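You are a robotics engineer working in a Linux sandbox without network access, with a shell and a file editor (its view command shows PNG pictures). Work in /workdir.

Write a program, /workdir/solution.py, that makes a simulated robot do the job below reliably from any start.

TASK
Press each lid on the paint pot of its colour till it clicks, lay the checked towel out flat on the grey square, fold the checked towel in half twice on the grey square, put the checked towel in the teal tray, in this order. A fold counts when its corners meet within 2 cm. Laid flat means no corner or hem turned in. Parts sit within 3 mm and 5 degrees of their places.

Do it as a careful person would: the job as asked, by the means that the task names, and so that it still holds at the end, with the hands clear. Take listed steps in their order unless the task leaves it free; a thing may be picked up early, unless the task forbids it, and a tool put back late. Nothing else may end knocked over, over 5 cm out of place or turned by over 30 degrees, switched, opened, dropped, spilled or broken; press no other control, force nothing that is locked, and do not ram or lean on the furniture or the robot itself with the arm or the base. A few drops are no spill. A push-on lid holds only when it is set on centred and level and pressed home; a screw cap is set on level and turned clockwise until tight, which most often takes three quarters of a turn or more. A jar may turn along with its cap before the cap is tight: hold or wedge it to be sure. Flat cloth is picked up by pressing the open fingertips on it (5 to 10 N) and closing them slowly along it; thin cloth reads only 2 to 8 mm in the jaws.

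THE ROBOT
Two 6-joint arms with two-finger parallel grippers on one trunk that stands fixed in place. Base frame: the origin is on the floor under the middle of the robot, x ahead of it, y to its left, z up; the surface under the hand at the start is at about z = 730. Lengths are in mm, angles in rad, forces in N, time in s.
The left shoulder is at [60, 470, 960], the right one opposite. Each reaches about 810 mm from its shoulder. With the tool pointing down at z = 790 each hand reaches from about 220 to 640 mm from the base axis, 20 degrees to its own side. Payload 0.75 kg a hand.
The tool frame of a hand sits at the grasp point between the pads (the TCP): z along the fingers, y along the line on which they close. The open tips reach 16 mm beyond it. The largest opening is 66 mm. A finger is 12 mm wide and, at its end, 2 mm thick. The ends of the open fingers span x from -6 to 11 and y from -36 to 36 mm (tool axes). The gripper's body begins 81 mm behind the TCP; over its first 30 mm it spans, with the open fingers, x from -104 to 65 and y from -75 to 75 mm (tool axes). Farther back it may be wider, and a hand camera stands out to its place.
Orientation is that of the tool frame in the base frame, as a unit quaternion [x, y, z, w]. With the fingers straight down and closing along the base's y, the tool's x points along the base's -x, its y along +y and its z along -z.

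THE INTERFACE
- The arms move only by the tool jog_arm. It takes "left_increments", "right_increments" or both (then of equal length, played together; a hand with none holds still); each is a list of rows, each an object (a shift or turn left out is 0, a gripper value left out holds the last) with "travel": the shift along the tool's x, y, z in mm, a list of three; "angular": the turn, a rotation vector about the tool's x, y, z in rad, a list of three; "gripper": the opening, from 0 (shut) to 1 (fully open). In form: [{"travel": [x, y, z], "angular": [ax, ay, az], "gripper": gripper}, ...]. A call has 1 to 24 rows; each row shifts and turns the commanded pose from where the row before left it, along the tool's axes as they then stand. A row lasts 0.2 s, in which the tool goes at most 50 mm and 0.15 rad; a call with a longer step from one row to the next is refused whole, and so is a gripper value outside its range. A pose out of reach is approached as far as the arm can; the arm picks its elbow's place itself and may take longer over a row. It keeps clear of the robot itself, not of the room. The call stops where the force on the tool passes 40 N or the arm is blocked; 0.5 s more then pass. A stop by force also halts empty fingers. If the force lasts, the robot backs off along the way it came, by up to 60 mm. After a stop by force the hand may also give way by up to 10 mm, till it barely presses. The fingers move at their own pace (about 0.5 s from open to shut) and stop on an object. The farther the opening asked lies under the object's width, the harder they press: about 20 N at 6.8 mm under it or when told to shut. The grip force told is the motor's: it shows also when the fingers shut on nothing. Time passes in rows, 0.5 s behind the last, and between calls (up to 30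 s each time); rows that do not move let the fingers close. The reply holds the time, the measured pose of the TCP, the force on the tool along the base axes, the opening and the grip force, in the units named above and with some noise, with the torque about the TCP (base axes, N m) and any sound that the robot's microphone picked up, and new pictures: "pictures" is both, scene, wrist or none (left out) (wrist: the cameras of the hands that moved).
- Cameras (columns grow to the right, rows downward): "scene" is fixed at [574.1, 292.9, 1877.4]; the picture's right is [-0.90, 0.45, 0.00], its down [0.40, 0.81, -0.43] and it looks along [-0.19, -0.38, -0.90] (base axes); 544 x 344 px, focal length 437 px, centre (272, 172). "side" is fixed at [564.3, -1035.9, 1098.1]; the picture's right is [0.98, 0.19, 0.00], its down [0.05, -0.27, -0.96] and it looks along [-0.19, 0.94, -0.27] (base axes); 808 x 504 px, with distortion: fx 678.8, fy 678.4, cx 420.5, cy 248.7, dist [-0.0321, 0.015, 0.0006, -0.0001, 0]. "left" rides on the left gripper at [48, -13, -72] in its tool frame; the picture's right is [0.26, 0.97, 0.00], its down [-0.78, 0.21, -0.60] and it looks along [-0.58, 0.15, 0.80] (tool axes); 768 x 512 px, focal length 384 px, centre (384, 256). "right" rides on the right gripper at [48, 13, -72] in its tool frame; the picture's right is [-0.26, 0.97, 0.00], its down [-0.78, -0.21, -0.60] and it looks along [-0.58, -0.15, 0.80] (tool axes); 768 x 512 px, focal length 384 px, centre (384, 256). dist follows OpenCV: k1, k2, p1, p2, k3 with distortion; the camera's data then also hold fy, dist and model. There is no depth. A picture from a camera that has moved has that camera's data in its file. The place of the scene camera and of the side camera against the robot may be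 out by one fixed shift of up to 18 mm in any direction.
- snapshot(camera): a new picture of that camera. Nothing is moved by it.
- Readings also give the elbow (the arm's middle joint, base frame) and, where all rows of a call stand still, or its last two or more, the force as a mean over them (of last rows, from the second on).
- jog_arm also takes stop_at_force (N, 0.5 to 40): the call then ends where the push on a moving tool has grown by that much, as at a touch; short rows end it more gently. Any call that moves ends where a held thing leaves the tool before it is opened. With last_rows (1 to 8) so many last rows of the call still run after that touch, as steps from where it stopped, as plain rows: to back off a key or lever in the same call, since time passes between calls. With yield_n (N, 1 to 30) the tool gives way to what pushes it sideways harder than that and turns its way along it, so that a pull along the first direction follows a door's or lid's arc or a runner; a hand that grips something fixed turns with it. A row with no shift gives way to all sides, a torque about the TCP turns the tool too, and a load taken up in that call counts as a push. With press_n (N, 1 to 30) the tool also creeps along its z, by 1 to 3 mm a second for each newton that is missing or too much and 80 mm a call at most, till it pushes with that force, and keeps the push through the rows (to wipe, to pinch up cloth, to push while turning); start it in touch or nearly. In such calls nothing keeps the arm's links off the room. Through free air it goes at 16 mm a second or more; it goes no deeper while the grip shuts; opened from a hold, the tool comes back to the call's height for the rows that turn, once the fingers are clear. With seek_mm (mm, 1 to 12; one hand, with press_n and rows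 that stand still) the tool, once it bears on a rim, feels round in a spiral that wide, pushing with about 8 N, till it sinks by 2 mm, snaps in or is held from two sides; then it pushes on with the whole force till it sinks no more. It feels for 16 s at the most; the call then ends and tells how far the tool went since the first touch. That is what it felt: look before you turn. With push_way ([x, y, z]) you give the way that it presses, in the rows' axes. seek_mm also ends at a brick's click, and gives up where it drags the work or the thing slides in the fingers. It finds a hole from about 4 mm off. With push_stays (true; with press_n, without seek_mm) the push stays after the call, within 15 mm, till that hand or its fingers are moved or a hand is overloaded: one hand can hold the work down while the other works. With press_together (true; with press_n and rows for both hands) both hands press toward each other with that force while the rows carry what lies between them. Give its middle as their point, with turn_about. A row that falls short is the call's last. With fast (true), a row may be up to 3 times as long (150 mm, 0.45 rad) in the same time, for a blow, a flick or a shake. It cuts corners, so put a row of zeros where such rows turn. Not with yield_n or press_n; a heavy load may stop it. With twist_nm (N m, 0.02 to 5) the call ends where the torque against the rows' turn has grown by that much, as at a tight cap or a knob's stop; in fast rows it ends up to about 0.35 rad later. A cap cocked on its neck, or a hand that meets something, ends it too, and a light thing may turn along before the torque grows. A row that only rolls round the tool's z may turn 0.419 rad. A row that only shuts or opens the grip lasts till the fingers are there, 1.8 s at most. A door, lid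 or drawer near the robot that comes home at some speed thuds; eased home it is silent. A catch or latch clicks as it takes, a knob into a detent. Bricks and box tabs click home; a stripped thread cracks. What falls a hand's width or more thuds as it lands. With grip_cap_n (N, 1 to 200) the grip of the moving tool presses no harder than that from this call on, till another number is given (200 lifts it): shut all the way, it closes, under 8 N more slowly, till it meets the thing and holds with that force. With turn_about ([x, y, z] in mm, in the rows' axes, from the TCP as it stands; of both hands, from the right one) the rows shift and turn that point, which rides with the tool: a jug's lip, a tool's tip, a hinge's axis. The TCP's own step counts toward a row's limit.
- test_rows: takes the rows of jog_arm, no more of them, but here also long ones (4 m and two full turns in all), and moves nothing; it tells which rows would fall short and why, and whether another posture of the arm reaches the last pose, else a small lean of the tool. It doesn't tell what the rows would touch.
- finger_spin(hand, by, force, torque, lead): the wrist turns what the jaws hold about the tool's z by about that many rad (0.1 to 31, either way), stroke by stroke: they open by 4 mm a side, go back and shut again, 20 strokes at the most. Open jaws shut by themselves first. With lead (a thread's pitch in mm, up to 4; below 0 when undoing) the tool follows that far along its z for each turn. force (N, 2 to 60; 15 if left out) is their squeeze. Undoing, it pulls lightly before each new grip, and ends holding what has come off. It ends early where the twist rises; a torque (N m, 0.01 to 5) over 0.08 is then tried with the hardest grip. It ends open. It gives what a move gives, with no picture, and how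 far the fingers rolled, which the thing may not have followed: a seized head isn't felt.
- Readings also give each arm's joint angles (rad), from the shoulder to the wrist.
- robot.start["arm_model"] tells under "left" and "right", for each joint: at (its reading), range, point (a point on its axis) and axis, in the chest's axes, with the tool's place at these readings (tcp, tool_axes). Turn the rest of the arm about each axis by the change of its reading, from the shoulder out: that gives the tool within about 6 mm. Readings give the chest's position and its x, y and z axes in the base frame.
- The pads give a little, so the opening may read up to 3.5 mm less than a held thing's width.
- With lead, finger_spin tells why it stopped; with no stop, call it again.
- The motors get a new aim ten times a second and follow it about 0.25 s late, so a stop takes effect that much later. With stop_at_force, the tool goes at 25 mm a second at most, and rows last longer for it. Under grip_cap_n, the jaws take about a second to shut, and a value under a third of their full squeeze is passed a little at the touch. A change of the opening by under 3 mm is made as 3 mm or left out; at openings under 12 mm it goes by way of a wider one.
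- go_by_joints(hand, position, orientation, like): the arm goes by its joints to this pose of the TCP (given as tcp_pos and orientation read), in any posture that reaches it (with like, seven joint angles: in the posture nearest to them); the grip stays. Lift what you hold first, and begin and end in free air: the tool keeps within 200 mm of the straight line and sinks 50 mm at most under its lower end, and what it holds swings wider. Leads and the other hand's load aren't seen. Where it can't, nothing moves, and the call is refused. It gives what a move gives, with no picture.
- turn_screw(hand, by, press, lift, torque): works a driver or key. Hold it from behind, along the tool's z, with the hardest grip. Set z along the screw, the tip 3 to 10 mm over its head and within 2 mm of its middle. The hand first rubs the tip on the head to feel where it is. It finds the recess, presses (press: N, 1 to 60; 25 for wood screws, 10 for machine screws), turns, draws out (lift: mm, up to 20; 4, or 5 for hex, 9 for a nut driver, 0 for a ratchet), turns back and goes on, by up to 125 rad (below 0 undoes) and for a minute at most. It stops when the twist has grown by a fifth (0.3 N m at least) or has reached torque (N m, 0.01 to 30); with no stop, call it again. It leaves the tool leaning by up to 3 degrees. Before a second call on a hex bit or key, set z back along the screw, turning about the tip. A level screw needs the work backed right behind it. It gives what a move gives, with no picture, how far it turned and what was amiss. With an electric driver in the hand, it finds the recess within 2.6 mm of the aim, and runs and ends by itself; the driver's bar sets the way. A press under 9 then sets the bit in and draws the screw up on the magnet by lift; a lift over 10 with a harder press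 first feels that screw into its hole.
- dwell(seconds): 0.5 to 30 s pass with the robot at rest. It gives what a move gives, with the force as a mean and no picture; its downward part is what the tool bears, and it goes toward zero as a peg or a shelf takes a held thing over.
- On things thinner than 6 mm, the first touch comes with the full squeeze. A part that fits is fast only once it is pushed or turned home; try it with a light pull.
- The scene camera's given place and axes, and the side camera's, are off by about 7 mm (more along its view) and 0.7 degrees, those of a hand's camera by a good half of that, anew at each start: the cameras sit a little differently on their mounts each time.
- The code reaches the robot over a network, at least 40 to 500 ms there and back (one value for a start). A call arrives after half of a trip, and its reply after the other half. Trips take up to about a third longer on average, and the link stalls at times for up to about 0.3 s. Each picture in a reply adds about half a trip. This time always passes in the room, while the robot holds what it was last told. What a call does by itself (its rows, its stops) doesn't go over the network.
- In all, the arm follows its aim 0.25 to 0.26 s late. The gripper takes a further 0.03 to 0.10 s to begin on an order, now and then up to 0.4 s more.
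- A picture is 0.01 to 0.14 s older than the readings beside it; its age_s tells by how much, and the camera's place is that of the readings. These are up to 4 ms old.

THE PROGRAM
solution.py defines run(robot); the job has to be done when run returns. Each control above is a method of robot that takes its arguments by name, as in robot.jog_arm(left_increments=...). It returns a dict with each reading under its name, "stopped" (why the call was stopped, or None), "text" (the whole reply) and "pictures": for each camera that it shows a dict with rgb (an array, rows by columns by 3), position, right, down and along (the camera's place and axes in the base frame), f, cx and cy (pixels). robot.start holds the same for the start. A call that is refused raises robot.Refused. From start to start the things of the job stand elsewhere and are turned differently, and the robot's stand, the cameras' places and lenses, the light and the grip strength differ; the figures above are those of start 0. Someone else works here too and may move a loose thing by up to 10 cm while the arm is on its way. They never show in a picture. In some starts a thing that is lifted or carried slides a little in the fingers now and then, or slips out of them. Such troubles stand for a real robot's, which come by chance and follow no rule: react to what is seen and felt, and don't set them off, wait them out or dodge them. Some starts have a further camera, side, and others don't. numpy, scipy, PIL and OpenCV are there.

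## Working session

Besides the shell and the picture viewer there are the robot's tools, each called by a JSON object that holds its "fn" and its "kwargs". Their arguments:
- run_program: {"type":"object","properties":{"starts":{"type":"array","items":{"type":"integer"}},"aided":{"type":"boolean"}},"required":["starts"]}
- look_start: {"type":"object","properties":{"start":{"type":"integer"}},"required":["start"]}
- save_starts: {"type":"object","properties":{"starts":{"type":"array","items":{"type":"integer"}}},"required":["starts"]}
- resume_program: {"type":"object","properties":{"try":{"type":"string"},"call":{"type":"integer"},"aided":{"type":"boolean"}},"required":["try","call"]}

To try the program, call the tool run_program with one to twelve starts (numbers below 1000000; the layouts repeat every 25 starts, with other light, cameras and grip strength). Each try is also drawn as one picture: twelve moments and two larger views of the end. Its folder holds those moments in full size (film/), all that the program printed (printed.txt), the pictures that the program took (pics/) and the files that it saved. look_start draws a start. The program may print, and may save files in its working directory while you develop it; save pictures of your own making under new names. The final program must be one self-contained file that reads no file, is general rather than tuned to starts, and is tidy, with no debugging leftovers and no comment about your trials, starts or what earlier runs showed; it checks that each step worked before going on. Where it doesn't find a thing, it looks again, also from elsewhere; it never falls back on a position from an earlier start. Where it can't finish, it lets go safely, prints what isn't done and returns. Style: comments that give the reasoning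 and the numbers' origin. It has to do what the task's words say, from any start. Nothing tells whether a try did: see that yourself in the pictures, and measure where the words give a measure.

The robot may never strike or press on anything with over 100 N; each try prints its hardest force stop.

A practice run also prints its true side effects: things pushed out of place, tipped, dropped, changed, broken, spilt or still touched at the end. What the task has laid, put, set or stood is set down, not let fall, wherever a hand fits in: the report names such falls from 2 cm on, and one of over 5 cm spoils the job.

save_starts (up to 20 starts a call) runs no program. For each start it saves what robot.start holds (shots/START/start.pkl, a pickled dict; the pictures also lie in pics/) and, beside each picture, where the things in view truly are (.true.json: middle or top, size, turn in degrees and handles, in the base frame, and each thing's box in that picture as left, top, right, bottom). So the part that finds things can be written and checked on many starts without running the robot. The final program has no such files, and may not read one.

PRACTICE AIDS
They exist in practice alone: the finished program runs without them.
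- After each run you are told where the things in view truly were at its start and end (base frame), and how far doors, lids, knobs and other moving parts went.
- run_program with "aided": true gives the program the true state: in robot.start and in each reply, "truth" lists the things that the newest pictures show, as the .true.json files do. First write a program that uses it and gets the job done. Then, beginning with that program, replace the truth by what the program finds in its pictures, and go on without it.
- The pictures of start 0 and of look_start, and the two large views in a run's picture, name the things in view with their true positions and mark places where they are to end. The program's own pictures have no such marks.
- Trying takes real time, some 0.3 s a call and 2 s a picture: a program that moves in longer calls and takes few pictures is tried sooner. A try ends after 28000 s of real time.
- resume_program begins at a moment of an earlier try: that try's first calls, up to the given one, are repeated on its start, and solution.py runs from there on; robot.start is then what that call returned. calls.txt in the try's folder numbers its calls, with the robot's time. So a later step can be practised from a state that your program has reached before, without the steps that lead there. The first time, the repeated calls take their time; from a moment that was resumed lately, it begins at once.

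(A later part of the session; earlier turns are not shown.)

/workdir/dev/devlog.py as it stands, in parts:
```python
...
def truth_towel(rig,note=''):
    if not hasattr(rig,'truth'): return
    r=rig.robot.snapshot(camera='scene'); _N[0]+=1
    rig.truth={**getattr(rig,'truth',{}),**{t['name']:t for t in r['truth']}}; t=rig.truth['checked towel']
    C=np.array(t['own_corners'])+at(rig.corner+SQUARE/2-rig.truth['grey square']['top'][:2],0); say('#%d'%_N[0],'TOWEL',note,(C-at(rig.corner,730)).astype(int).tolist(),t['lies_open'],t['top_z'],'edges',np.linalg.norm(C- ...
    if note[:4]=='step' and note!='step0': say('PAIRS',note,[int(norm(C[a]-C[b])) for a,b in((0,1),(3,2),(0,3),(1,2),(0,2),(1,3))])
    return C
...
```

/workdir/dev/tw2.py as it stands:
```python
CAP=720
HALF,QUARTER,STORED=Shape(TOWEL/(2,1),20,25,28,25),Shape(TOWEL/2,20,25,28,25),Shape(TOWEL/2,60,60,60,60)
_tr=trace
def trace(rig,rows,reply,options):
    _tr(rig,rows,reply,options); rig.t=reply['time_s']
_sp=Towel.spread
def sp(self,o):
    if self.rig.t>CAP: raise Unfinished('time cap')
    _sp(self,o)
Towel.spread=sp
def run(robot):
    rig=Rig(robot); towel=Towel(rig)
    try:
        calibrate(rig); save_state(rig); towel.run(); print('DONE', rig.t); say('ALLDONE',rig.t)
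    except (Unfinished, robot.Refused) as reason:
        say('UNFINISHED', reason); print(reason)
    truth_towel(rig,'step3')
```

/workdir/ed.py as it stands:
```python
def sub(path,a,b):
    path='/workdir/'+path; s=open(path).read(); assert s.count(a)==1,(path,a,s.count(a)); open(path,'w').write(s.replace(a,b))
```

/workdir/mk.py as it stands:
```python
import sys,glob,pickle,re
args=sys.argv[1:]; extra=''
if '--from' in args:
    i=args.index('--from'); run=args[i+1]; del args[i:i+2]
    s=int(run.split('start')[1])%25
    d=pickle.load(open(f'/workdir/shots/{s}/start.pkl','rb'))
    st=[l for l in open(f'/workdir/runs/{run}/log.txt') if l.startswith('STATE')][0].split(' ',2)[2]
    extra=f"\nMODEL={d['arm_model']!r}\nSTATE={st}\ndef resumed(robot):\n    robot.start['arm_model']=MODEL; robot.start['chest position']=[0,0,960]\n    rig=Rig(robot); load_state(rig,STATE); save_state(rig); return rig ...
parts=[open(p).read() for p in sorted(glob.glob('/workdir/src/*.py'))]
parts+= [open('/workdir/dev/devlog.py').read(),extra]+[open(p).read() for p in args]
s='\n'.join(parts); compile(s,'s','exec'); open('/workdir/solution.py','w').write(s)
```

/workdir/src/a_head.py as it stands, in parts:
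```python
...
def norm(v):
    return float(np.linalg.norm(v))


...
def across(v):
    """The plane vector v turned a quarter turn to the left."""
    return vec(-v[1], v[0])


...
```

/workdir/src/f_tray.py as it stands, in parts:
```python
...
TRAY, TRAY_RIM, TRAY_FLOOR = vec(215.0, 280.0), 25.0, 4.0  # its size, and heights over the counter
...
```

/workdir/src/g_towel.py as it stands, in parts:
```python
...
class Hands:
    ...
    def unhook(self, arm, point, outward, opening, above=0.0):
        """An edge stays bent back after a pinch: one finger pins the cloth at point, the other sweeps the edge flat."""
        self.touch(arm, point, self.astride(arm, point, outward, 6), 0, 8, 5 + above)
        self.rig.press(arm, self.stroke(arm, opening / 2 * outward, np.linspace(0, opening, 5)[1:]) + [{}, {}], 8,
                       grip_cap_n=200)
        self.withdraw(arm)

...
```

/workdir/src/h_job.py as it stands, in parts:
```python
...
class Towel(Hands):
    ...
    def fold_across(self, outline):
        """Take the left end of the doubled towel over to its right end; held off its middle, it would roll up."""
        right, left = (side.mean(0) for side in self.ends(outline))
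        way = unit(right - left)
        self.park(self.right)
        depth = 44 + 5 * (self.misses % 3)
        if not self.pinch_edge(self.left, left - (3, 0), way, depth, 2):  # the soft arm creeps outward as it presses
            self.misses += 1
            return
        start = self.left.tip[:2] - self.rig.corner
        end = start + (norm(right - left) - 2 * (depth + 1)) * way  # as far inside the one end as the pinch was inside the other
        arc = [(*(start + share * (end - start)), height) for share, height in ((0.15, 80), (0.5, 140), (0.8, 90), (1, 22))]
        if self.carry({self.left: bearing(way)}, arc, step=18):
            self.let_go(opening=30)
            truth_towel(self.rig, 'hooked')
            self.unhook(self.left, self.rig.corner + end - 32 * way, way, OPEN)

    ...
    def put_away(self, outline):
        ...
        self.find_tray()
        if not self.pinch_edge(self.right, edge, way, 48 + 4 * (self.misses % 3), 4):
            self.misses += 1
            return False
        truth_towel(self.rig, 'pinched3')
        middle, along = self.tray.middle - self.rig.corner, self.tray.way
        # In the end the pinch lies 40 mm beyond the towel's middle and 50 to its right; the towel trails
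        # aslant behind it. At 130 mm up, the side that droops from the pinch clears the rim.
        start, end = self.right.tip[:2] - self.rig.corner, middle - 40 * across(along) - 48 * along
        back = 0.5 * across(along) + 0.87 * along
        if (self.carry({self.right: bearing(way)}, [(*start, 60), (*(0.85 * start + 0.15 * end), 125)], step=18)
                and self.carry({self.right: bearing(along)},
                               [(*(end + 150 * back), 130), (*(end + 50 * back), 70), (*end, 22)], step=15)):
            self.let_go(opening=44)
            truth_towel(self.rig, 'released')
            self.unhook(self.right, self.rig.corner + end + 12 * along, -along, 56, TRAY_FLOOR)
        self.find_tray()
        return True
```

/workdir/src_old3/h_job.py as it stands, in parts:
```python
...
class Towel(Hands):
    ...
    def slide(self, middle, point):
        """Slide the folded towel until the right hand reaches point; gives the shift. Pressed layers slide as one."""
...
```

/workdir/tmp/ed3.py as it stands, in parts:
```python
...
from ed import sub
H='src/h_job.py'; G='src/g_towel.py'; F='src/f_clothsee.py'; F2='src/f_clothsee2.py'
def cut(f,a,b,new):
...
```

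```bash
cd /workdir && cat > tmp/e.py <<'EOF'
import sys; sys.path.insert(0,'.')
from ed import sub
sub('src/h_job.py',"""        end = start + (norm(right - left) - 2 * (depth + 1)) * way  # as far inside the one end as the pinch was inside the other
""","""        # It ends as far inside the one end as it began inside the other, and 5 mm on: the outer layer has the longer bend.
        end = start + (norm(right - left) - 2 * depth + 5) * way
""")
sub('src/h_job.py',"""middle - 40 * across(along) - 48 * along
""","""middle - 40 * across(along) - 60 * along
""")
sub('src/h_job.py',"""            self.unhook(self.right, self.rig.corner + end + 12 * along, -along, 56, TRAY_FLOOR)
""","""            self.unhook(self.right, self.rig.corner + end + 12 * along, -along, 56, TRAY_FLOOR)
            truth_towel(self.rig, 'step25')
            # The lowest layer's edge touches down first and keeps a hump, which comes out as it trails.
            self.slide(self.right, self.tray.middle - 10 * along, 25 * along, 50, TRAY_FLOOR + 4)
""")
EOF
python3 tmp/e.py; cat src/f_tray.py; cat ed.py; python3 mk.py dev/tw2.py; python3 tmp/mock.py put_away s24:371 2>&1 | tail -12; python3 tmp/mock.py fold_across s24:347 2>&1 | tail -5
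```

```text
# ---------------------------------------------------------------- seeing the tray

TRAY, TRAY_RIM, TRAY_FLOOR = vec(215.0, 280.0), 25.0, 4.0  # its size, and heights over the counter


class Tray(namedtuple("Tray", "middle way")):
    """The tray's middle, and the direction of its length towards the left."""

    def outside(self, points):
        """How far points lie outside the rim; negative inside it."""
        return np.max(abs((points[..., :2] - self.middle) @ np.array([across(self.way), self.way]).T) - TRAY / 2, -1)


def find_tray(view, corner):
    """The tray, or None; corner is the square's as this view has it.

    The rim's rectangle is placed to take in most teal and least else, so part of the tray may be hidden.
    """
    cell, low = 3.0, corner + (-60, -560)
    rgb, seen = view.from_above(low, corner + (SILL - 20, SQUARE[1]), cell, TABLE + TRAY_RIM - 5)  # the sill hides more
    hue, chroma = hue_chroma(rgb, view.white)
    teal = (abs(wrap(hue - 190)) < 16) & (chroma > 0.3 * (rgb / view.white).max(2)) & seen
    votes = (teal - 0.5 * (seen & ~teal)).astype(np.float32)
    offsets = cell * (np.indices((121, 121)).transpose(1, 2, 0) - 60)
    best = 0.25 * TRAY.prod() / cell ** 2, None
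    for angle in range(0, 180, 2):
        way = heading(angle)
        inside = (abs(offsets @ way) < TRAY[1] / 2) & (abs(offsets @ across(way)) < TRAY[0] / 2)
        score = cv2.filter2D(votes, -1, inside.astype(np.float32), borderType=cv2.BORDER_CONSTANT)
        if score.max() > best[0]:
            best = score.max(), Tray(low + cell * vec(*np.unravel_index(score.argmax(), score.shape)), way)
    return best[1]

def sub(path,a,b):
    path='/workdir/'+path; s=open(path).read(); assert s.count(a)==1,(path,a,s.count(a)); open(path,'w').write(s.replace(a,b))
== 074s24:371
PINCH right [133.5  39.2] twist -90 8.4 0.1
t 68.2
== 074s24:347
PINCH left [106.9 400. ] twist 90 4.2 0.1
t 36.0
```

{"fn": "run_program", "kwargs": {"starts": [125,133,144,148,126,127,129,132,137,140,142,146], "aided": true}}

```text
start 125: the program ran to its end; ended at 823 s after 454 calls; force stops 0; side effects: none; picture: runs/079_start125/film.png
truly, at the start (base frame, mm): four-pot paint set middle [411.0, -517.0, 750.0], turned -90.0 degrees; blue paint lid middle [272.0, -402.0, 735.0], turned -98.0 degrees; yellow paint lid middle [424.0, -298.0, 735.0], turned 15.0 degrees; purple paint lid middle [397.0, -446.0, 735.0], turned -85.0 degrees; orange paint lid middle [451.0, -447.0, 735.0], turned 83.0 degrees; checked towel middle [320.0, -221.0, 747.0], its own corners [[232.0, -80.0, 749.0], [248.0, -161.0, 731.0], [428.0, -328.0, 731.0], [377.0, -182.0, 746.0]], 28% lying open; grey square top [430.0, 195.0, 730.0], turned -90.0 degrees; towel tray top [572.0, -260.0, 734.0], turned -90.0 degrees; teal tray middle [572.0, -260.0, 742.0], turned -90.0 degrees
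truly, at the end (base frame, mm): four-pot paint set middle [411.0, -517.0, 750.0], turned -90.0 degrees; blue paint lid middle [272.0, -402.0, 735.0], turned -98.0 degrees; yellow paint lid middle [424.0, -298.0, 735.0], turned 15.0 degrees; purple paint lid middle [397.0, -446.0, 735.0], turned -85.0 degrees; orange paint lid middle [451.0, -447.0, 735.0], turned 83.0 degrees; checked towel middle [322.0, 116.0, 733.0], its own corners [[400.0, 286.0, 734.0], [402.0, 286.0, 736.0], [348.0, -82.0, 734.0], [360.0, -72.0, 742.0]], 47% lying open; grey square top [430.0, 195.0, 730.0], turned -90.0 degrees; towel tray top [572.0, -260.0, 734.0], turned -90.0 degrees; teal tray middle [572.0, -260.0, 742.0], turned -90.0 degrees
truly, parts that move: second window handle turns from 0 (shut) to 90 (open) degrees: 0 at the start, 0 to 0 on the way, 0 at the end
time cap

start 133: the program ran to its end; ended at 1201 s after 663 calls; force stops 0; side effects: none; picture: runs/079_start133/film.png
truly, at the start (base frame, mm): four-pot paint set middle [544.0, -447.0, 750.0], turned -88.0 degrees; blue paint lid middle [339.0, -495.0, 735.0], turned 86.0 degrees; yellow paint lid middle [502.0, -310.0, 735.0], turned 79.0 degrees; purple paint lid middle [357.0, -427.0, 735.0], turned -39.0 degrees; orange paint lid middle [508.0, -376.0, 735.0], turned 50.0 degrees; checked towel middle [386.0, -189.0, 748.0], its own corners [[302.0, -46.0, 733.0], [334.0, -117.0, 731.0], [462.0, -287.0, 731.0], [511.0, -155.0, 735.0]], 31% lying open; grey square top [530.0, 245.0, 730.0], turned -90.0 degrees; towel tray top [669.0, -220.0, 734.0], turned -91.0 degrees
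truly, at the end (base frame, mm): four-pot paint set middle [544.0, -447.0, 750.0], turned -88.0 degrees; blue paint lid middle [339.0, -495.0, 735.0], turned 86.0 degrees; yellow paint lid middle [502.0, -310.0, 735.0], turned 79.0 degrees; purple paint lid middle [357.0, -427.0, 735.0], turned -39.0 degrees; orange paint lid middle [508.0, -376.0, 735.0], turned 50.0 degrees; checked towel middle [566.0, -164.0, 744.0], its own corners [[742.0, -270.0, 741.0], [590.0, -205.0, 746.0], [512.0, -107.0, 732.0], [517.0, -115.0, 734.0]], 41% lying open; grey square top [530.0, 245.0, 730.0], turned -90.0 degrees; towel tray top [669.0, -220.0, 734.0], turned -91.0 degrees; yellow t-shirt middle [497.0, 649.0, 782.0], its own corners (two of the hem, then the upper outer ends) [[594.0, 680.0, 779.0], [591.0, 616.0, 785.0], [525.0, 594.0, 780.0], [518.0, 705.0, 780.0]], the middle of its top edge [596.0, 650.0, 777.0], 27% lying open; folded yellow t-shirt middle [515.0, 643.0, 760.0], turned -89.0 degrees; folded yellow t-shirt middle [510.0, 647.0, 740.0], turned -91.0 degrees
truly, parts that move: second window handle turns from 0 (shut) to 90 (open) degrees: 0 at the start, 0 to 0 on the way, 0 at the end
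time cap

start 144: the program ran to its end; ended at 978 s after 486 calls; force stops 0; side effects: none; picture: runs/079_start144/film.png
truly, at the start (base frame, mm): four-pot paint set middle [422.0, -415.0, 750.0], turned 97.0 degrees; blue paint lid middle [265.0, -396.0, 735.0], turned -23.0 degrees; yellow paint lid middle [500.0, -303.0, 735.0], turned 83.0 degrees; purple paint lid middle [276.0, -300.0, 735.0], turned 163.0 degrees; orange paint lid middle [336.0, -336.0, 735.0], turned 75.0 degrees; checked towel middle [338.0, -115.0, 749.0], its own corners [[246.0, 4.0, 735.0], [278.0, -72.0, 731.0], [421.0, -219.0, 731.0], [455.0, -75.0, 734.0]], 27% lying open; grey square top [480.0, 295.0, 730.0], turned -90.0 degrees; towel tray top [588.0, -90.0, 734.0], turned -94.0 degrees; teal tray middle [588.0, -90.0, 742.0], turned -94.0 degrees
truly, at the end (base frame, mm): four-pot paint set middle [422.0, -415.0, 750.0], turned 97.0 degrees; blue paint lid middle [265.0, -396.0, 735.0], turned -23.0 degrees; yellow paint lid middle [500.0, -303.0, 735.0], turned 83.0 degrees; purple paint lid middle [276.0, -300.0, 735.0], turned 163.0 degrees; orange paint lid middle [336.0, -336.0, 735.0], turned 75.0 degrees; checked towel middle [589.0, -70.0, 741.0], its own corners [[643.0, -174.0, 743.0], [646.0, -144.0, 744.0], [627.0, -155.0, 735.0], [631.0, -182.0, 737.0]], 26% lying open; grey square top [480.0, 295.0, 730.0], turned -90.0 degrees; towel tray top [588.0, -90.0, 734.0], turned -94.0 degrees; yellow t-shirt middle [447.0, 699.0, 782.0], its own corners (two of the hem, then the upper outer ends) [[544.0, 730.0, 779.0], [541.0, 665.0, 785.0], [475.0, 643.0, 780.0], [469.0, 755.0, 780.0]], the middle of its top edge [546.0,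 700.0, 777.0], 27% lying open; folded yellow t-shirt middle [465.0, 693.0, 760.0], turned -89.0 degrees; folded yellow t-shirt middle [460.0, 697.0, 740.0], turned -91.0 degrees; teal tray middle [588.0, -90.0, 742.0], turned -94.0 degrees
truly, parts that move: second window handle turns from 0 (shut) to 90 (open) degrees: 0 at the start, 0 to 0 on the way, 0 at the end
DONE 976.8

start 148: the program ran to its end; ended at 269 s after 136 calls; force stops 0; side effects: brush towel on the floor; picture: runs/079_start148/film.png
truly, at the start (base frame, mm): four-pot paint set middle [387.0, -367.0, 750.0], turned -105.0 degrees; blue paint lid middle [331.0, -265.0, 735.0], turned -172.0 degrees; yellow paint lid middle [540.0, -304.0, 735.0], turned 102.0 degrees; purple paint lid middle [342.0, -174.0, 735.0], turned 37.0 degrees; orange paint lid middle [596.0, -364.0, 735.0], turned 131.0 degrees; checked towel middle [367.0, -84.0, 749.0], its own corners [[272.0, 28.0, 731.0], [285.0, -20.0, 731.0], [474.0, -173.0, 731.0], [376.0, -51.0, 770.0]], 24% lying open; grey square top [530.0, 345.0, 730.0], turned -90.0 degrees; towel tray top [624.0, -70.0, 734.0], turned -79.0 degrees; teal tray middle [624.0, -70.0, 742.0], turned -79.0 degrees
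truly, at the end (base frame, mm): four-pot paint set middle [387.0, -367.0, 750.0], turned -105.0 degrees; blue paint lid middle [331.0, -265.0, 735.0], turned -172.0 degrees; yellow paint lid middle [540.0, -304.0, 735.0], turned 102.0 degrees; purple paint lid middle [336.0, -174.0, 735.0], turned 44.0 degrees; orange paint lid middle [596.0, -364.0, 735.0], turned 131.0 degrees; checked towel middle [276.0, 331.0, 11.0], its own corners [[254.0, 129.0, 1.0], [400.0, 315.0, 1.0], [247.0, 506.0, 1.0], [157.0, 377.0, 1.0]], 44% lying open; grey square top [530.0, 345.0, 730.0], turned -90.0 degrees; towel tray top [624.0, -70.0, 734.0], turned -79.0 degrees; teal tray middle [624.0, -70.0, 742.0], turned -79.0 degrees
truly, parts that move: second window handle turns from 0 (shut) to 90 (open) degrees: 0 at the start, 0 to 0 on the way, 0 at the end
the towel is not to be seen

start 126: the program ran to its end; ended at 737 s after 375 calls; force stops 1, the hardest at 40 N; side effects: none; picture: runs/079_start126/film.png
truly, at the start (base frame, mm): four-pot paint set middle [391.0, -479.0, 750.0], turned -90.0 degrees; blue paint lid middle [469.0, -233.0, 735.0], turned 13.0 degrees; yellow paint lid middle [595.0, -445.0, 735.0], turned 146.0 degrees; purple paint lid middle [307.0, -344.0, 735.0], turned -155.0 degrees; orange paint lid middle [468.0, -413.0, 735.0], turned -115.0 degrees; checked towel middle [331.0, -221.0, 753.0], its own corners [[260.0, -90.0, 731.0], [276.0, -141.0, 735.0], [401.0, -334.0, 735.0], [346.0, -191.0, 767.0]], 23% lying open; grey square top [480.0, 195.0, 730.0], turned -90.0 degrees; towel tray top [622.0, -260.0, 734.0], turned -90.0 degrees; teal tray middle [622.0, -260.0, 742.0], turned -90.0 degrees
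truly, at the end (base frame, mm): four-pot paint set middle [391.0, -479.0, 750.0], turned -90.0 degrees; blue paint lid middle [469.0, -233.0, 735.0], turned 13.0 degrees; yellow paint lid middle [595.0, -445.0, 735.0], turned 146.0 degrees; purple paint lid middle [307.0, -344.0, 735.0], turned -155.0 degrees; orange paint lid middle [468.0, -413.0, 735.0], turned -115.0 degrees; checked towel middle [380.0, 146.0, 732.0], its own corners [[492.0, -57.0, 744.0], [222.0, -30.0, 732.0], [256.0, 340.0, 742.0], [523.0, 331.0, 731.0]], 97% lying open; grey square top [480.0, 195.0, 730.0], turned -90.0 degrees; towel tray top [622.0, -260.0, 734.0], turned -90.0 degrees; teal tray middle [622.0, -260.0, 742.0], turned -90.0 degrees
truly, parts that move: second window handle turns from 0 (shut) to 90 (open) degrees: 0 at the start, 0 to 0 on the way, 0 at the end
time cap

start 127: the program ran to its end; ended at 596 s after 335 calls; force stops 0; side effects: none; picture: runs/079_start127/film.png
truly, at the start (base frame, mm): four-pot paint set middle [375.0, -524.0, 750.0], turned -86.0 degrees; blue paint lid middle [330.0, -379.0, 735.0], turned -172.0 degrees; yellow paint lid middle [613.0, -474.0, 735.0], turned -150.0 degrees; purple paint lid middle [273.0, -434.0, 735.0], turned 169.0 degrees; orange paint lid middle [445.0, -455.0, 735.0], turned 79.0 degrees; checked towel middle [399.0, -216.0, 749.0], its own corners [[352.0, -99.0, 731.0], [325.0, -182.0, 731.0], [498.0, -315.0, 735.0], [427.0, -222.0, 786.0]], 24% lying open; grey square top [480.0, 195.0, 730.0], turned -90.0 degrees; towel tray top [588.0, -212.0, 734.0], turned -77.0 degrees; teal tray middle [588.0, -212.0, 742.0], turned -77.0 degrees
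truly, at the end (base frame, mm): four-pot paint set middle [375.0, -524.0, 750.0], turned -86.0 degrees; blue paint lid middle [330.0, -379.0, 735.0], turned -172.0 degrees; yellow paint lid middle [613.0, -474.0, 735.0], turned -150.0 degrees; purple paint lid middle [273.0, -434.0, 735.0], turned 169.0 degrees; orange paint lid middle [445.0, -455.0, 735.0], turned 79.0 degrees; checked towel middle [597.0, -189.0, 740.0], its own corners [[666.0, -278.0, 737.0], [666.0, -283.0, 737.0], [661.0, -286.0, 737.0], [663.0, -272.0, 748.0]], 26% lying open; grey square top [480.0, 195.0, 730.0], turned -90.0 degrees; towel tray top [588.0, -212.0, 734.0], turned -77.0 degrees; yellow t-shirt middle [447.0, 599.0, 782.0], its own corners (two of the hem, then the upper outer ends) [[544.0, 630.0, 779.0], [541.0, 565.0, 785.0], [475.0, 543.0, 780.0], [469.0, 655.0, 780.0]], the middle of its top edge [546.0, 600.0, 777.0], 27% lying open; folded yellow t-shirt middle [465.0, 593.0, 760.0], turned -89.0 degrees; folded yellow t-shirt middle [460.0, 597.0, 740.0], turned -91.0 degrees; teal tray middle [588.0, -212.0, 742.0], turned -77.0 degrees; second window handle middle [779.0, -44.0, 1327.0], turned to 0.0 degrees (shut 0.0, open 90.0)
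truly, parts that move: second window handle turns from 0 (shut) to 90 (open) degrees: 0 at the start, 0 to 0 on the way, 0 at the end
DONE 595.9

start 129: the program ran to its end; ended at 700 s after 389 calls; force stops 0; side effects: brush towel on the floor; picture: runs/079_start129/film.png
truly, at the start (base frame, mm): four-pot paint set middle [383.0, -519.0, 750.0], turned -84.0 degrees; blue paint lid middle [462.0, -337.0, 735.0], turned 142.0 degrees; yellow paint lid middle [435.0, -428.0, 735.0], turned -171.0 degrees; purple paint lid middle [248.0, -439.0, 735.0], turned 178.0 degrees; orange paint lid middle [561.0, -512.0, 735.0], turned 64.0 degrees; checked towel middle [346.0, -223.0, 750.0], its own corners [[291.0, -82.0, 750.0], [272.0, -174.0, 731.0], [423.0, -314.0, 733.0], [373.0, -207.0, 780.0]], 23% lying open; grey square top [480.0, 195.0, 730.0], turned -90.0 degrees; towel tray top [618.0, -293.0, 734.0], turned -90.0 degrees
truly, at the end (base frame, mm): four-pot paint set middle [383.0, -519.0, 750.0], turned -84.0 degrees; blue paint lid middle [462.0, -337.0, 735.0], turned 142.0 degrees; yellow paint lid middle [435.0, -428.0, 735.0], turned -171.0 degrees; purple paint lid middle [248.0, -439.0, 735.0], turned 178.0 degrees; orange paint lid middle [561.0, -512.0, 735.0], turned 64.0 degrees; checked towel middle [217.0, 57.0, 38.0], its own corners [[260.0, 216.0, 1.0], [205.0, 45.0, 49.0], [216.0, -137.0, 1.0], [241.0, 58.0, 48.0]], 29% lying open; grey square top [480.0, 195.0, 730.0], turned -90.0 degrees; towel tray top [618.0, -293.0, 734.0], turned -90.0 degrees; teal tray middle [618.0, -293.0, 742.0], turned -90.0 degrees
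the towel is not to be seen

start 132: the program ran to its end; ended at 729 s after 413 calls; force stops 0; side effects: none; picture: runs/079_start132/film.png
truly, at the start (base frame, mm): four-pot paint set middle [353.0, -509.0, 750.0], turned 84.0 degrees; blue paint lid middle [451.0, -340.0, 735.0], turned -171.0 degrees; yellow paint lid middle [591.0, -421.0, 735.0], turned -179.0 degrees; purple paint lid middle [278.0, -368.0, 735.0], turned -104.0 degrees; orange paint lid middle [537.0, -446.0, 735.0], turned -166.0 degrees; checked towel middle [414.0, -204.0, 753.0], its own corners [[381.0, -91.0, 735.0], [340.0, -146.0, 731.0], [488.0, -338.0, 746.0], [411.0, -164.0, 755.0]], 21% lying open; grey square top [480.0, 195.0, 730.0], turned -90.0 degrees; towel tray top [604.0, -170.0, 734.0], turned -86.0 degrees; teal tray middle [604.0, -170.0, 742.0], turned -86.0 degrees
truly, at the end (base frame, mm): four-pot paint set middle [353.0, -509.0, 750.0], turned 84.0 degrees; blue paint lid middle [451.0, -340.0, 735.0], turned -171.0 degrees; yellow paint lid middle [591.0, -421.0, 735.0], turned -179.0 degrees; purple paint lid middle [278.0, -368.0, 735.0], turned -104.0 degrees; orange paint lid middle [537.0, -446.0, 735.0], turned -166.0 degrees; checked towel middle [390.0, 190.0, 731.0], its own corners [[533.0, 382.0, 731.0], [259.0, 384.0, 731.0], [239.0, 7.0, 735.0], [512.0, -14.0, 736.0]], 98% lying open; grey square top [480.0, 195.0, 730.0], turned -90.0 degrees; towel tray top [604.0, -170.0, 734.0], turned -86.0 degrees
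truly, parts that move: second window handle turns from 0 (shut) to 90 (open) degrees: 0 at the start, 0 to 0 on the way, 0 at the end
time cap

start 137: the program ran to its end; ended at 792 s after 444 calls; force stops 0; side effects: none; picture: runs/079_start137/film.png
truly, at the start (base frame, mm): four-pot paint set middle [407.0, -412.0, 750.0], turned -93.0 degrees; blue paint lid middle [276.0, -254.0, 735.0], turned -167.0 degrees; yellow paint lid middle [587.0, -374.0, 735.0], turned 3.0 degrees; purple paint lid middle [265.0, -330.0, 735.0], turned -83.0 degrees; orange paint lid middle [390.0, -330.0, 735.0], turned 174.0 degrees; checked towel middle [397.0, -138.0, 749.0], its own corners [[312.0, -3.0, 731.0], [325.0, -77.0, 731.0], [477.0, -234.0, 766.0], [524.0, -145.0, 735.0]], 26% lying open; grey square top [480.0, 295.0, 730.0], turned -90.0 degrees; towel tray top [600.0, -104.0, 734.0], turned -93.0 degrees; teal tray middle [600.0, -104.0, 742.0], turned -93.0 degrees
truly, at the end (base frame, mm): four-pot paint set middle [407.0, -412.0, 750.0], turned -93.0 degrees; blue paint lid middle [276.0, -254.0, 735.0], turned -167.0 degrees; yellow paint lid middle [587.0, -374.0, 735.0], turned 3.0 degrees; purple paint lid middle [265.0, -330.0, 735.0], turned -83.0 degrees; orange paint lid middle [390.0, -330.0, 735.0], turned 174.0 degrees; checked towel middle [387.0, 246.0, 732.0], its own corners [[524.0, 443.0, 731.0], [248.0, 436.0, 731.0], [245.0, 57.0, 731.0], [493.0, 68.0, 754.0]], 98% lying open; grey square top [480.0, 295.0, 730.0], turned -90.0 degrees; towel tray top [600.0, -104.0, 734.0], turned -93.0 degrees
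time cap

start 140: the program ran to its end; ended at 1001 s after 552 calls; force stops 0; side effects: none; picture: runs/079_start140/film.png
truly, at the start (base frame, mm): four-pot paint set middle [424.0, -462.0, 750.0], turned 99.0 degrees; blue paint lid middle [338.0, -366.0, 735.0], turned 7.0 degrees; yellow paint lid middle [269.0, -417.0, 735.0], turned -56.0 degrees; purple paint lid middle [268.0, -302.0, 735.0], turned 143.0 degrees; orange paint lid middle [411.0, -357.0, 735.0], turned -99.0 degrees; checked towel middle [346.0, -175.0, 748.0], its own corners [[239.0, -63.0, 733.0], [277.0, -131.0, 731.0], [460.0, -288.0, 731.0], [458.0, -145.0, 761.0]], 30% lying open; grey square top [480.0, 245.0, 730.0], turned -90.0 degrees; towel tray top [568.0, -249.0, 734.0], turned -90.0 degrees; teal tray middle [568.0, -249.0, 742.0], turned -90.0 degrees
truly, at the end (base frame, mm): four-pot paint set middle [424.0, -462.0, 750.0], turned 99.0 degrees; blue paint lid middle [338.0, -366.0, 735.0], turned 7.0 degrees; yellow paint lid middle [269.0, -417.0, 735.0], turned -56.0 degrees; purple paint lid middle [268.0, -302.0, 735.0], turned 143.0 degrees; orange paint lid middle [411.0, -357.0, 735.0], turned -99.0 degrees; checked towel middle [568.0, -243.0, 740.0], its own corners [[629.0, -342.0, 736.0], [629.0, -338.0, 738.0], [621.0, -342.0, 743.0], [625.0, -331.0, 747.0]], 24% lying open; grey square top [480.0, 245.0, 730.0], turned -90.0 degrees; towel tray top [569.0, -249.0, 734.0], turned -90.0 degrees; yellow t-shirt middle [447.0, 649.0, 782.0], its own corners (two of the hem, then the upper outer ends) [[544.0, 680.0, 779.0], [541.0, 616.0, 785.0], [475.0, 594.0, 780.0], [468.0, 705.0, 780.0]], the middle of its top edge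 [546.0, 650.0, 777.0], 27% lying open; folded yellow t-shirt middle [465.0, 643.0, 760.0], turned -89.0 degrees; folded yellow t-shirt middle [460.0, 647.0, 740.0], turned -91.0 degrees; teal tray middle [569.0, -249.0, 742.0], turned -90.0 degrees
truly, parts that move: second window handle turns from 0 (shut) to 90 (open) degrees: 0 at the start, 0 to 0 on the way, 0 at the end
DONE 999.9

start 142: the program ran to its end; ended at 723 s after 407 calls; force stops 0; side effects: none; picture: runs/079_start142/film.png
truly, at the start (base frame, mm): four-pot paint set middle [441.0, -465.0, 750.0], turned -89.0 degrees; blue paint lid middle [400.0, -359.0, 735.0], turned -155.0 degrees; yellow paint lid middle [497.0, -361.0, 735.0], turned -157.0 degrees; purple paint lid middle [627.0, -438.0, 735.0], turned -14.0 degrees; orange paint lid middle [515.0, -291.0, 735.0], turned 179.0 degrees; checked towel middle [466.0, -189.0, 752.0], its own corners [[375.0, -65.0, 742.0], [398.0, -132.0, 731.0], [563.0, -302.0, 757.0], [577.0, -128.0, 746.0]], 29% lying open; grey square top [530.0, 245.0, 730.0], turned -90.0 degrees; towel tray top [667.0, -244.0, 734.0], turned -89.0 degrees; teal tray middle [667.0, -244.0, 742.0], turned -89.0 degrees
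truly, at the end (base frame, mm): four-pot paint set middle [441.0, -465.0, 750.0], turned -89.0 degrees; blue paint lid middle [400.0, -359.0, 735.0], turned -155.0 degrees; yellow paint lid middle [497.0, -361.0, 735.0], turned -157.0 degrees; purple paint lid middle [627.0, -438.0, 735.0], turned -14.0 degrees; orange paint lid middle [507.0, -287.0, 735.0], turned 170.0 degrees; checked towel middle [434.0, 179.0, 732.0], its own corners [[560.0, -13.0, 731.0], [296.0, -11.0, 733.0], [294.0, 362.0, 731.0], [564.0, 376.0, 731.0]], 97% lying open; grey square top [530.0, 245.0, 730.0], turned -90.0 degrees; towel tray top [667.0, -244.0, 734.0], turned -89.0 degrees; teal tray middle [667.0, -244.0, 742.0], turned -89.0 degrees
truly, parts that move: second window handle turns from 0 (shut) to 90 (open) degrees: 0 at the start, 0 to 0 on the way, 0 at the end
time cap

start 146: the program ran to its end; ended at 476 s after 275 calls; force stops 0; side effects: brush towel on the floor; picture: runs/079_start146/film.png
truly, at the start (base frame, mm): four-pot paint set middle [453.0, -466.0, 750.0], turned -92.0 degrees; blue paint lid middle [321.0, -398.0, 735.0], turned -142.0 degrees; yellow paint lid middle [474.0, -361.0, 735.0], turned 115.0 degrees; purple paint lid middle [286.0, -468.0, 735.0], turned -3.0 degrees; orange paint lid middle [712.0, -402.0, 735.0], turned -176.0 degrees; checked towel middle [394.0, -180.0, 749.0], its own corners [[291.0, -66.0, 731.0], [313.0, -117.0, 743.0], [486.0, -258.0, 731.0], [403.0, -160.0, 767.0]], 24% lying open; grey square top [530.0, 245.0, 730.0], turned -90.0 degrees; towel tray top [672.0, -210.0, 734.0], turned -90.0 degrees
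truly, at the end (base frame, mm): four-pot paint set middle [453.0, -466.0, 750.0], turned -92.0 degrees; blue paint lid middle [321.0, -398.0, 735.0], turned -142.0 degrees; yellow paint lid middle [474.0, -361.0, 735.0], turned 115.0 degrees; purple paint lid middle [286.0, -468.0, 735.0], turned -3.0 degrees; orange paint lid middle [712.0, -402.0, 735.0], turned -176.0 degrees; checked towel middle [339.0, 172.0, 10.0], its own corners [[372.0, 342.0, 1.0], [390.0, 267.0, 17.0], [290.0, -21.0, 8.0], [460.0, 41.0, 1.0]], 40% lying open; grey square top [530.0, 245.0, 730.0], turned -90.0 degrees; towel tray top [672.0, -210.0, 734.0], turned -90.0 degrees; teal tray middle [672.0, -210.0, 742.0], turned -90.0 degrees
truly, parts that move: second window handle turns from 0 (shut) to 90 (open) degrees: 0 at the start, 0 to 0 on the way, 0 at the end
the towel is not to be seen
```

```bash
cd /workdir; cat seq.py; python3 seq.py 079 148,129,146
```

```text
import sys,glob,re
# compact story of each start of a run
for d in sorted(glob.glob(f'/workdir/runs/{sys.argv[1]}_start*')):
    if len(sys.argv)>2 and d.split('start')[1] not in sys.argv[2].split(','): continue
    out=[]; t=0; n=0
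    for l in open(d+'/log.txt'):
        m=re.search(r't=(\d+)/',l)
        if m: t=m.group(1)
        w=l.split()
        if not w: continue
        if w[0]=='OUTLINE': n=w[1]
        if w[0]=='HEMS': out.append(f'\n  t{t} #{n} a{w[1]} h{w[2]}:')
        if w[0]=='TIP': out.append(('C' if 'Corner' in l else 'T')+('h' if 'hem' in l else ''))
        if w[0]=='PINCH': out.append(f'{w[1][0].upper()}{w[-2]}')
        if w[0]=='TAUT': out.append('taut'+w[1])
        if w[0]=='EARS': out.append('EARS')
        if w[0]=='EAR': out.append(f'#{n}'+l[4:].strip().replace('True','1').replace('False','0').replace("'Corner'",'C').replace("'Tip'",'T').replace(', ',','))
        if w[0]=='LAY': out.append('LAY'+('near' if w[1]=='True' else 'far')+' b%s f%s'%(w[-3],w[-1]))
        if w[0]=='PULL': out.append('PULL %.0f/%.0f'%(float(w[-3]),float(w[-1])))
        if w[0] in('DRAG','NEAR','UNFINISHED','ALLDONE'): out.append(l.strip()[:60])
        if w[0]=='HALFWAY': out.append(f'\n  t{t} #{n} FOLD')
        if w[0]=='PAIRS': out.append(l[6:].strip().replace(', ',','))
        if 'STOP' in l and 'left the tool' not in l and 'touch' not in l: out.append('[STOP %s]'%l.split('STOP')[1].strip()[:25])
        if ' TOWEL ' in l and w[2] in('step0',): out.append('->'+l.split(']]')[1].split()[0])
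    print(d.split('/')[-1],' '.join(out))
079_start129 
  t62 #27 a0.25 h0: T L2.9 ->0.36 
  t101 #49 a0.34 h0: T L2.2 T R3.7 taut401 EARS #901 [(295,C,1)] [] Ch L2.4 taut304 LAYnear bE f0 ->0.94 
  t245 #130 a0.92 h1: Ch L2.6 Ch R2.2 taut351 LAYfar b15 f30 ->0.96 
  t323 #173 FOLD L2.2 R2.2 step1 [33,9,394,373,403,364] L3.3 step2 [33,8,389,367,397,359] L10.1 step2 [33,166,179,22,25,148] 
  t449 #249 a0.3 h0: C L0.0 T L2.4 ->0.25 
  t515 #284 a0.26 h0: C L10.6 C R2.6 taut404 EARS #3291 [] [(220,0)] C L2.2 #3450 [(381,T,0),(311,T,0)] [] Th L3.7 taut362 LAYnear bE f0 ->0.29 UNFINISHED the towel is not to be seen step3 [185,202,165,188,355,38]
079_start146 
  t54 #23 a0.27 h0: T L3.9 ->0.34 
  t90 #45 a0.32 h0: C L2.3 C R2.3 taut406 EARS #861 [(334,C,1)] [(213,1)] Ch L2.3 taut330 LAYnear bE f0 ->0.98 
  t237 #128 FOLD L2.3 R2.3 step1 [2,8,394,396,397,393] L12.1 step2 [2,181,29,201,202,27] 
  t341 #195 a0.3 h0: T L3.1 ->0.47 
  t380 #217 a0.48 h1: Th L3.1 Ch R4.7 Th R4.3 taut304 LAYnear bE f0 ->0.4 UNFINISHED the towel is not to be seen step3 [78,181,313,305,372,237]
079_start148 
  t61 #25 a0.24 h0: T L8.9 ->0.3 
  t115 #52 a0.29 h0: T L3.0 ->0.46 
  t163 #77 a0.47 h1: Th L3.0 Ch R4.6 Ch R4.0 taut327 LAYnear bE f0 ->0.44 UNFINISHED the towel is not to be seen step3 [236,157,266,244,377,250]
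```

```bash
cd /workdir && python3 seq.py 079 125,133,144,126,127,132,137,140,142
```

```text
079_start125 
  t61 #27 a0.29 h0: C L9.5 T R0.0 T R0.0 T R0.0 ->0.34 
  t157 #76 a0.26 h0: T L2.6 T R2.3 taut407 EARS #1171 [] [] ->0.58 
  t257 #128 a0.56 h0: C L0.0 C L2.3 T R2.3 taut395 EARS #1771 [(304,C,1)] [(205,0)] Ch L2.3 taut294 LAYnear b15 f30 ->0.95 
  t399 #210 a0.95 h1: Ch L2.5 Ch R2.6 taut355 LAYfar b15 f30 ->0.96 
  t477 #253 a0.98 h2: PULL 27/-3 ->0.94 
  t512 #273 a0.96 h2: PULL 19/-11 ->0.98 
  t551 #293 a0.99 h2: Ch L2.6 Ch R2.5 taut354 LAYnear b15 f30 ->0.77 
  t623 #334 a0.78 h1: Ch L2.5 Ch R2.5 taut354 LAYfar b15 f30 ->0.99 
  t700 #377 FOLD L2.3 R2.7 step1 [8,16,392,395,403,384] L3.1 step2 [6,17,382,387,393,376] L2.5 step2 [2,17,360,371,371,360] UNFINISHED time cap step3 [2,17,360,371,371,360]
079_start126 
  t59 #23 a0.26 h0: T L3.8 ->0.34 
  t101 #45 a0.32 h0: T L1.9 C R2.7 taut438 EARS #861 [(355,C,1)] [] Ch R2.7 taut335 LAYnear bE f0 ->0.98 
  t258 #126 a0.98 h2: Ch L2.7 Ch R2.7 taut328 LAYnear bE f0 ->0.98 
  t354 #173 a0.98 h1: PULL 12/6 ->1.0 
  t391 #193 FOLD L2.3 R2.3 step1 [13,42,381,396,410,368] [STOP the force on the tool pas] L10.6 step2 [14,158,48,188,202,35] 
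  t497 #251 a0.29 h0: T L1.9 ->0.24 
  t530 #268 a0.21 h0: T L9.9 ->0.27 
  t575 #290 a0.29 h0: T L2.7 C R2.3 taut408 EARS #3331 [(341,C,1)] [] Ch L2.3 taut329 LAYnear bE f0 ->0.97 UNFINISHED time cap step3 [271,267,389,371,461,470]
079_start127 
  t54 #23 a0.26 h0: T L10.9 ->0.37 
  t93 #45 a0.4 h0: C L3.2 C R2.9 taut438 EARS #861 [(336,C,1)] [(208,0)] Ch L2.4 taut331 LAYnear bE f0 ->0.97 
  t234 #126 a0.98 h2: PULL 15/-4 ->1.0 
  t270 #148 FOLD L2.4 R2.4 step1 [5,9,393,394,398,389] L5.6 step2 [5,19,17,9,5,16] R4.2 step3 [3,14,14,5,3,15] R4.1 step3 [3,12,13,3,3,14] R5.8 step3 [3,8,9,5,3,10] R9.0 step25 [6,13,16,8,14,12] step3 [5,17,12,5,9,15] ALLDONE 595.9 step3 [5,17,12,5,9,15]
079_start132 
  t54 #23 a0.24 h0: T L4.9 ->0.47 
  t93 #45 a0.5 h0: C L2.7 C R2.7 taut444 EARS #871 [(325,C,0)] [(210,0)] Ch L2.3 taut321 LAYnear bE f0 ->0.95 
  t232 #124 a0.95 h1: PULL 37/6 ->1.0 
  t268 #144 a1.01 h2: DRAG ->0.99 
  t292 #159 FOLD L2.3 R2.3 step1 [17,9,395,380,396,379] L3.0 step2 [17,12,386,376,392,370] L1.9 step2 [17,13,380,369,385,364] L2.7 step2 [17,15,355,348,364,339] 
  t455 #261 a0.46 h0: C L2.3 C R2.3 taut416 EARS #3021 [(342,C,1)] [] ->0.58 
  t554 #313 a0.59 h1: NEAR ->0.61 
  t582 #328 a0.62 h1: Ch L2.7 Ch R2.3 taut342 LAYnear bE f0 ->0.97 
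  t664 #374 a0.98 h2: PULL 8/6 ->0.98 
  t705 #396 a0.99 h2: DRAG ->0.98 UNFINISHED time cap step3 [274,273,396,377,476,471]
079_start133 
  t56 #23 a0.33 h0: T L4.5 ->0.3 
  t96 #45 a0.29 h0: T L3.8 C R2.6 taut375 ->0.31 
  t174 #87 a0.3 h0: T L3.2 C R2.6 taut396 EARS #1291 [(338,C,1)] [(228,0)] Ch L2.6 taut328 LAYnear bE f0 ->0.96 
  t327 #169 a0.98 h2: PULL 16/-3 ->0.99 
  t365 #189 a1.01 h2: DRAG ->0.98 
  t394 #204 a1.0 h2: Ch L2.6 Ch R2.6 taut341 LAYnear bE f0 ->0.98 
  t483 #252 a1.0 h2: Ch L2.6 Ch R2.6 taut340 LAYnear bE f0 ->0.98 
  t569 #298 a0.99 h2: PULL 9/-2 ->1.0 
  t607 #318 a1.01 h2: DRAG ->0.99 
  t636 #333 FOLD L2.2 R2.2 step1 [7,10,396,396,399,393] L2.9 step2 [8,11,389,386,392,383] L3.5 step2 [29,7,15,27,14,26] R5.1 step3 [19,5,14,16,14,18] R5.4 step3 [15,7,13,14,12,16] R5.1 step3 [13,7,13,10,11,12] R4.8 step3 [11,7,15,10,14,12] R5.1 step3 [77,7,18,66,17,66] R3.5 step3 [81,6,18,67,17,68] R3.2 step3 [79,6,19,66,19,67] R10.9 step25 [172,8,282,127,290,118] step3 [165,9,273,126,282,116] UNFINISHED time cap step3 [165,9,273,126,282,116]
079_start137 
  t53 #23 a0.28 h0: T L5.4 ->0.31 
  t90 #45 a0.28 h0: T L2.7 T R3.0 taut371 ->0.37 
  t166 #88 a0.36 h0: T L2.7 C R2.7 taut437 EARS #1301 [(335,T,0)] [(226,0)] Th L2.4 taut331 LAYnear bE f0 ->0.96 
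  t303 #168 a0.98 h2: PULL 22/-7 ->1.0 
  t339 #188 a1.0 h2: Ch L0.0 Ch L2.2 Ch R2.4 taut338 LAYnear bE f0 ->0.99 
  t438 #242 a0.99 h2: PULL 13/-4 ->0.99 
  t474 #262 a1.01 h2: Ch L2.4 Ch R2.4 taut343 LAYnear bE f0 ->0.99 
  t553 #308 a0.99 h2: PULL 10/-4 ->1.0 
  t588 #328 a1.01 h2: Ch L2.4 Ch R2.4 taut351 LAYnear bE f0 ->0.98 
  t669 #375 a0.99 h2: PULL 12/-3 ->1.0 
  t709 #395 a1.01 h2: Ch L2.4 Ch R2.4 taut349 LAYnear bE f0 ->0.98 UNFINISHED time cap step3 [276,249,376,379,476,442]
079_start140 
  t56 #23 a0.31 h0: T L6.5 ->0.33 
  t97 #45 a0.32 h0: T L3.2 T R2.0 taut407 EARS #881 [(351,C,1)] [(200,0)] Ch L2.2 taut351 LAYnear bE f0 ->0.98 
  t245 #128 a0.98 h2: PULL 11/2 ->1.0 
  t285 #148 FOLD L2.5 R2.2 step1 [2,4,395,394,393,396] L2.5 step2 [2,8,383,384,383,384] L3.2 step2 [2,6,369,369,368,370] 
  t425 #230 a0.47 h1: Ch L2.5 Ch R2.5 taut345 LAYfar b15 f30 ->0.9 
  t504 #272 a0.92 h1: Ch L2.5 Ch R2.5 taut353 LAYnear bE f0 ->0.98 
  t586 #319 a0.99 h2: Ch L2.5 Ch R2.5 taut345 LAYnear bE f0 ->0.97 
  t669 #365 a0.98 h2: PULL 10/6 ->0.99 
  t706 #385 FOLD L2.5 R2.2 step1 [3,7,396,396,396,396] L4.0 step2 [3,17,17,9,7,17] R4.5 step3 [3,11,29,19,20,28] R5.8 step3 [4,9,18,10,10,18] R7.0 step25 [5,11,18,13,10,19] step3 [4,12,16,10,10,12] ALLDONE 999.9 step3 [4,12,16,10,10,12]
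079_start142 
  t53 #23 a0.31 h0: T L8.7 ->0.28 
  t91 #45 a0.26 h0: T L2.5 C R2.5 taut391 ->0.35 
  t162 #86 a0.34 h0: C L2.2 T R2.2 taut430 EARS #1271 [(324,T,0)] [(219,0)] Th L3.9 ->0.56 
  t272 #150 a0.56 h0: C L2.5 ->0.39 
  t320 #177 a0.39 h0: T L2.5 T R3.1 taut386 ->0.37 
  t392 #219 a0.36 h0: T L3.4 C R2.5 taut419 EARS #2611 [(303,T,0)] [] ->0.52 
  t488 #272 a0.53 h0: C L0.0 C L2.5 T R3.4 taut388 ->0.37 
  t574 #322 a0.37 h0: T L2.8 C R2.5 taut396 EARS #3631 [(331,C,1)] [(192,0)] Ch L2.2 taut324 LAYnear bE f0 ->0.97 UNFINISHED time cap step3 [264,270,389,373,459,470]
079_start144 
  t61 #23 a0.29 h0: T L2.9 ->0.34 
  t104 #45 a0.33 h0: C L0.0 C L2.5 C R2.5 taut424 EARS #961 [(316,C,1)] [] ->0.55 
  t230 #107 a0.56 h0: C L2.5 C R2.9 taut437 EARS #1481 [(327,C,0)] [(216,0)] Ch L2.5 taut336 LAYnear bE f0 ->0.97 
  t388 #187 a0.97 h2: PULL 19/-3 ->0.99 
  t430 #207 a1.0 h2: DRAG ->0.98 
  t454 #220 a0.97 h2: PULL 15/-1 ->0.99 
  t521 #252 FOLD L2.2 R2.2 step1 [13,10,394,391,400,385] L2.5 step2 [11,10,388,384,394,378] L3.2 step2 [11,9,386,380,391,375] L3.2 step2 [13,9,392,384,397,379] L2.5 step2 [20,10,393,382,397,378] L2.9 step2 [13,9,390,383,395,377] L2.9 step2 [15,7,391,379,394,375] L4.0 step2 [20,8,4,28,12,23] R7.2 step25 [17,27,11,21,29,24] step3 [30,27,15,23,26,41] ALLDONE 976.8 step3 [30,27,15,23,26,41]
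```

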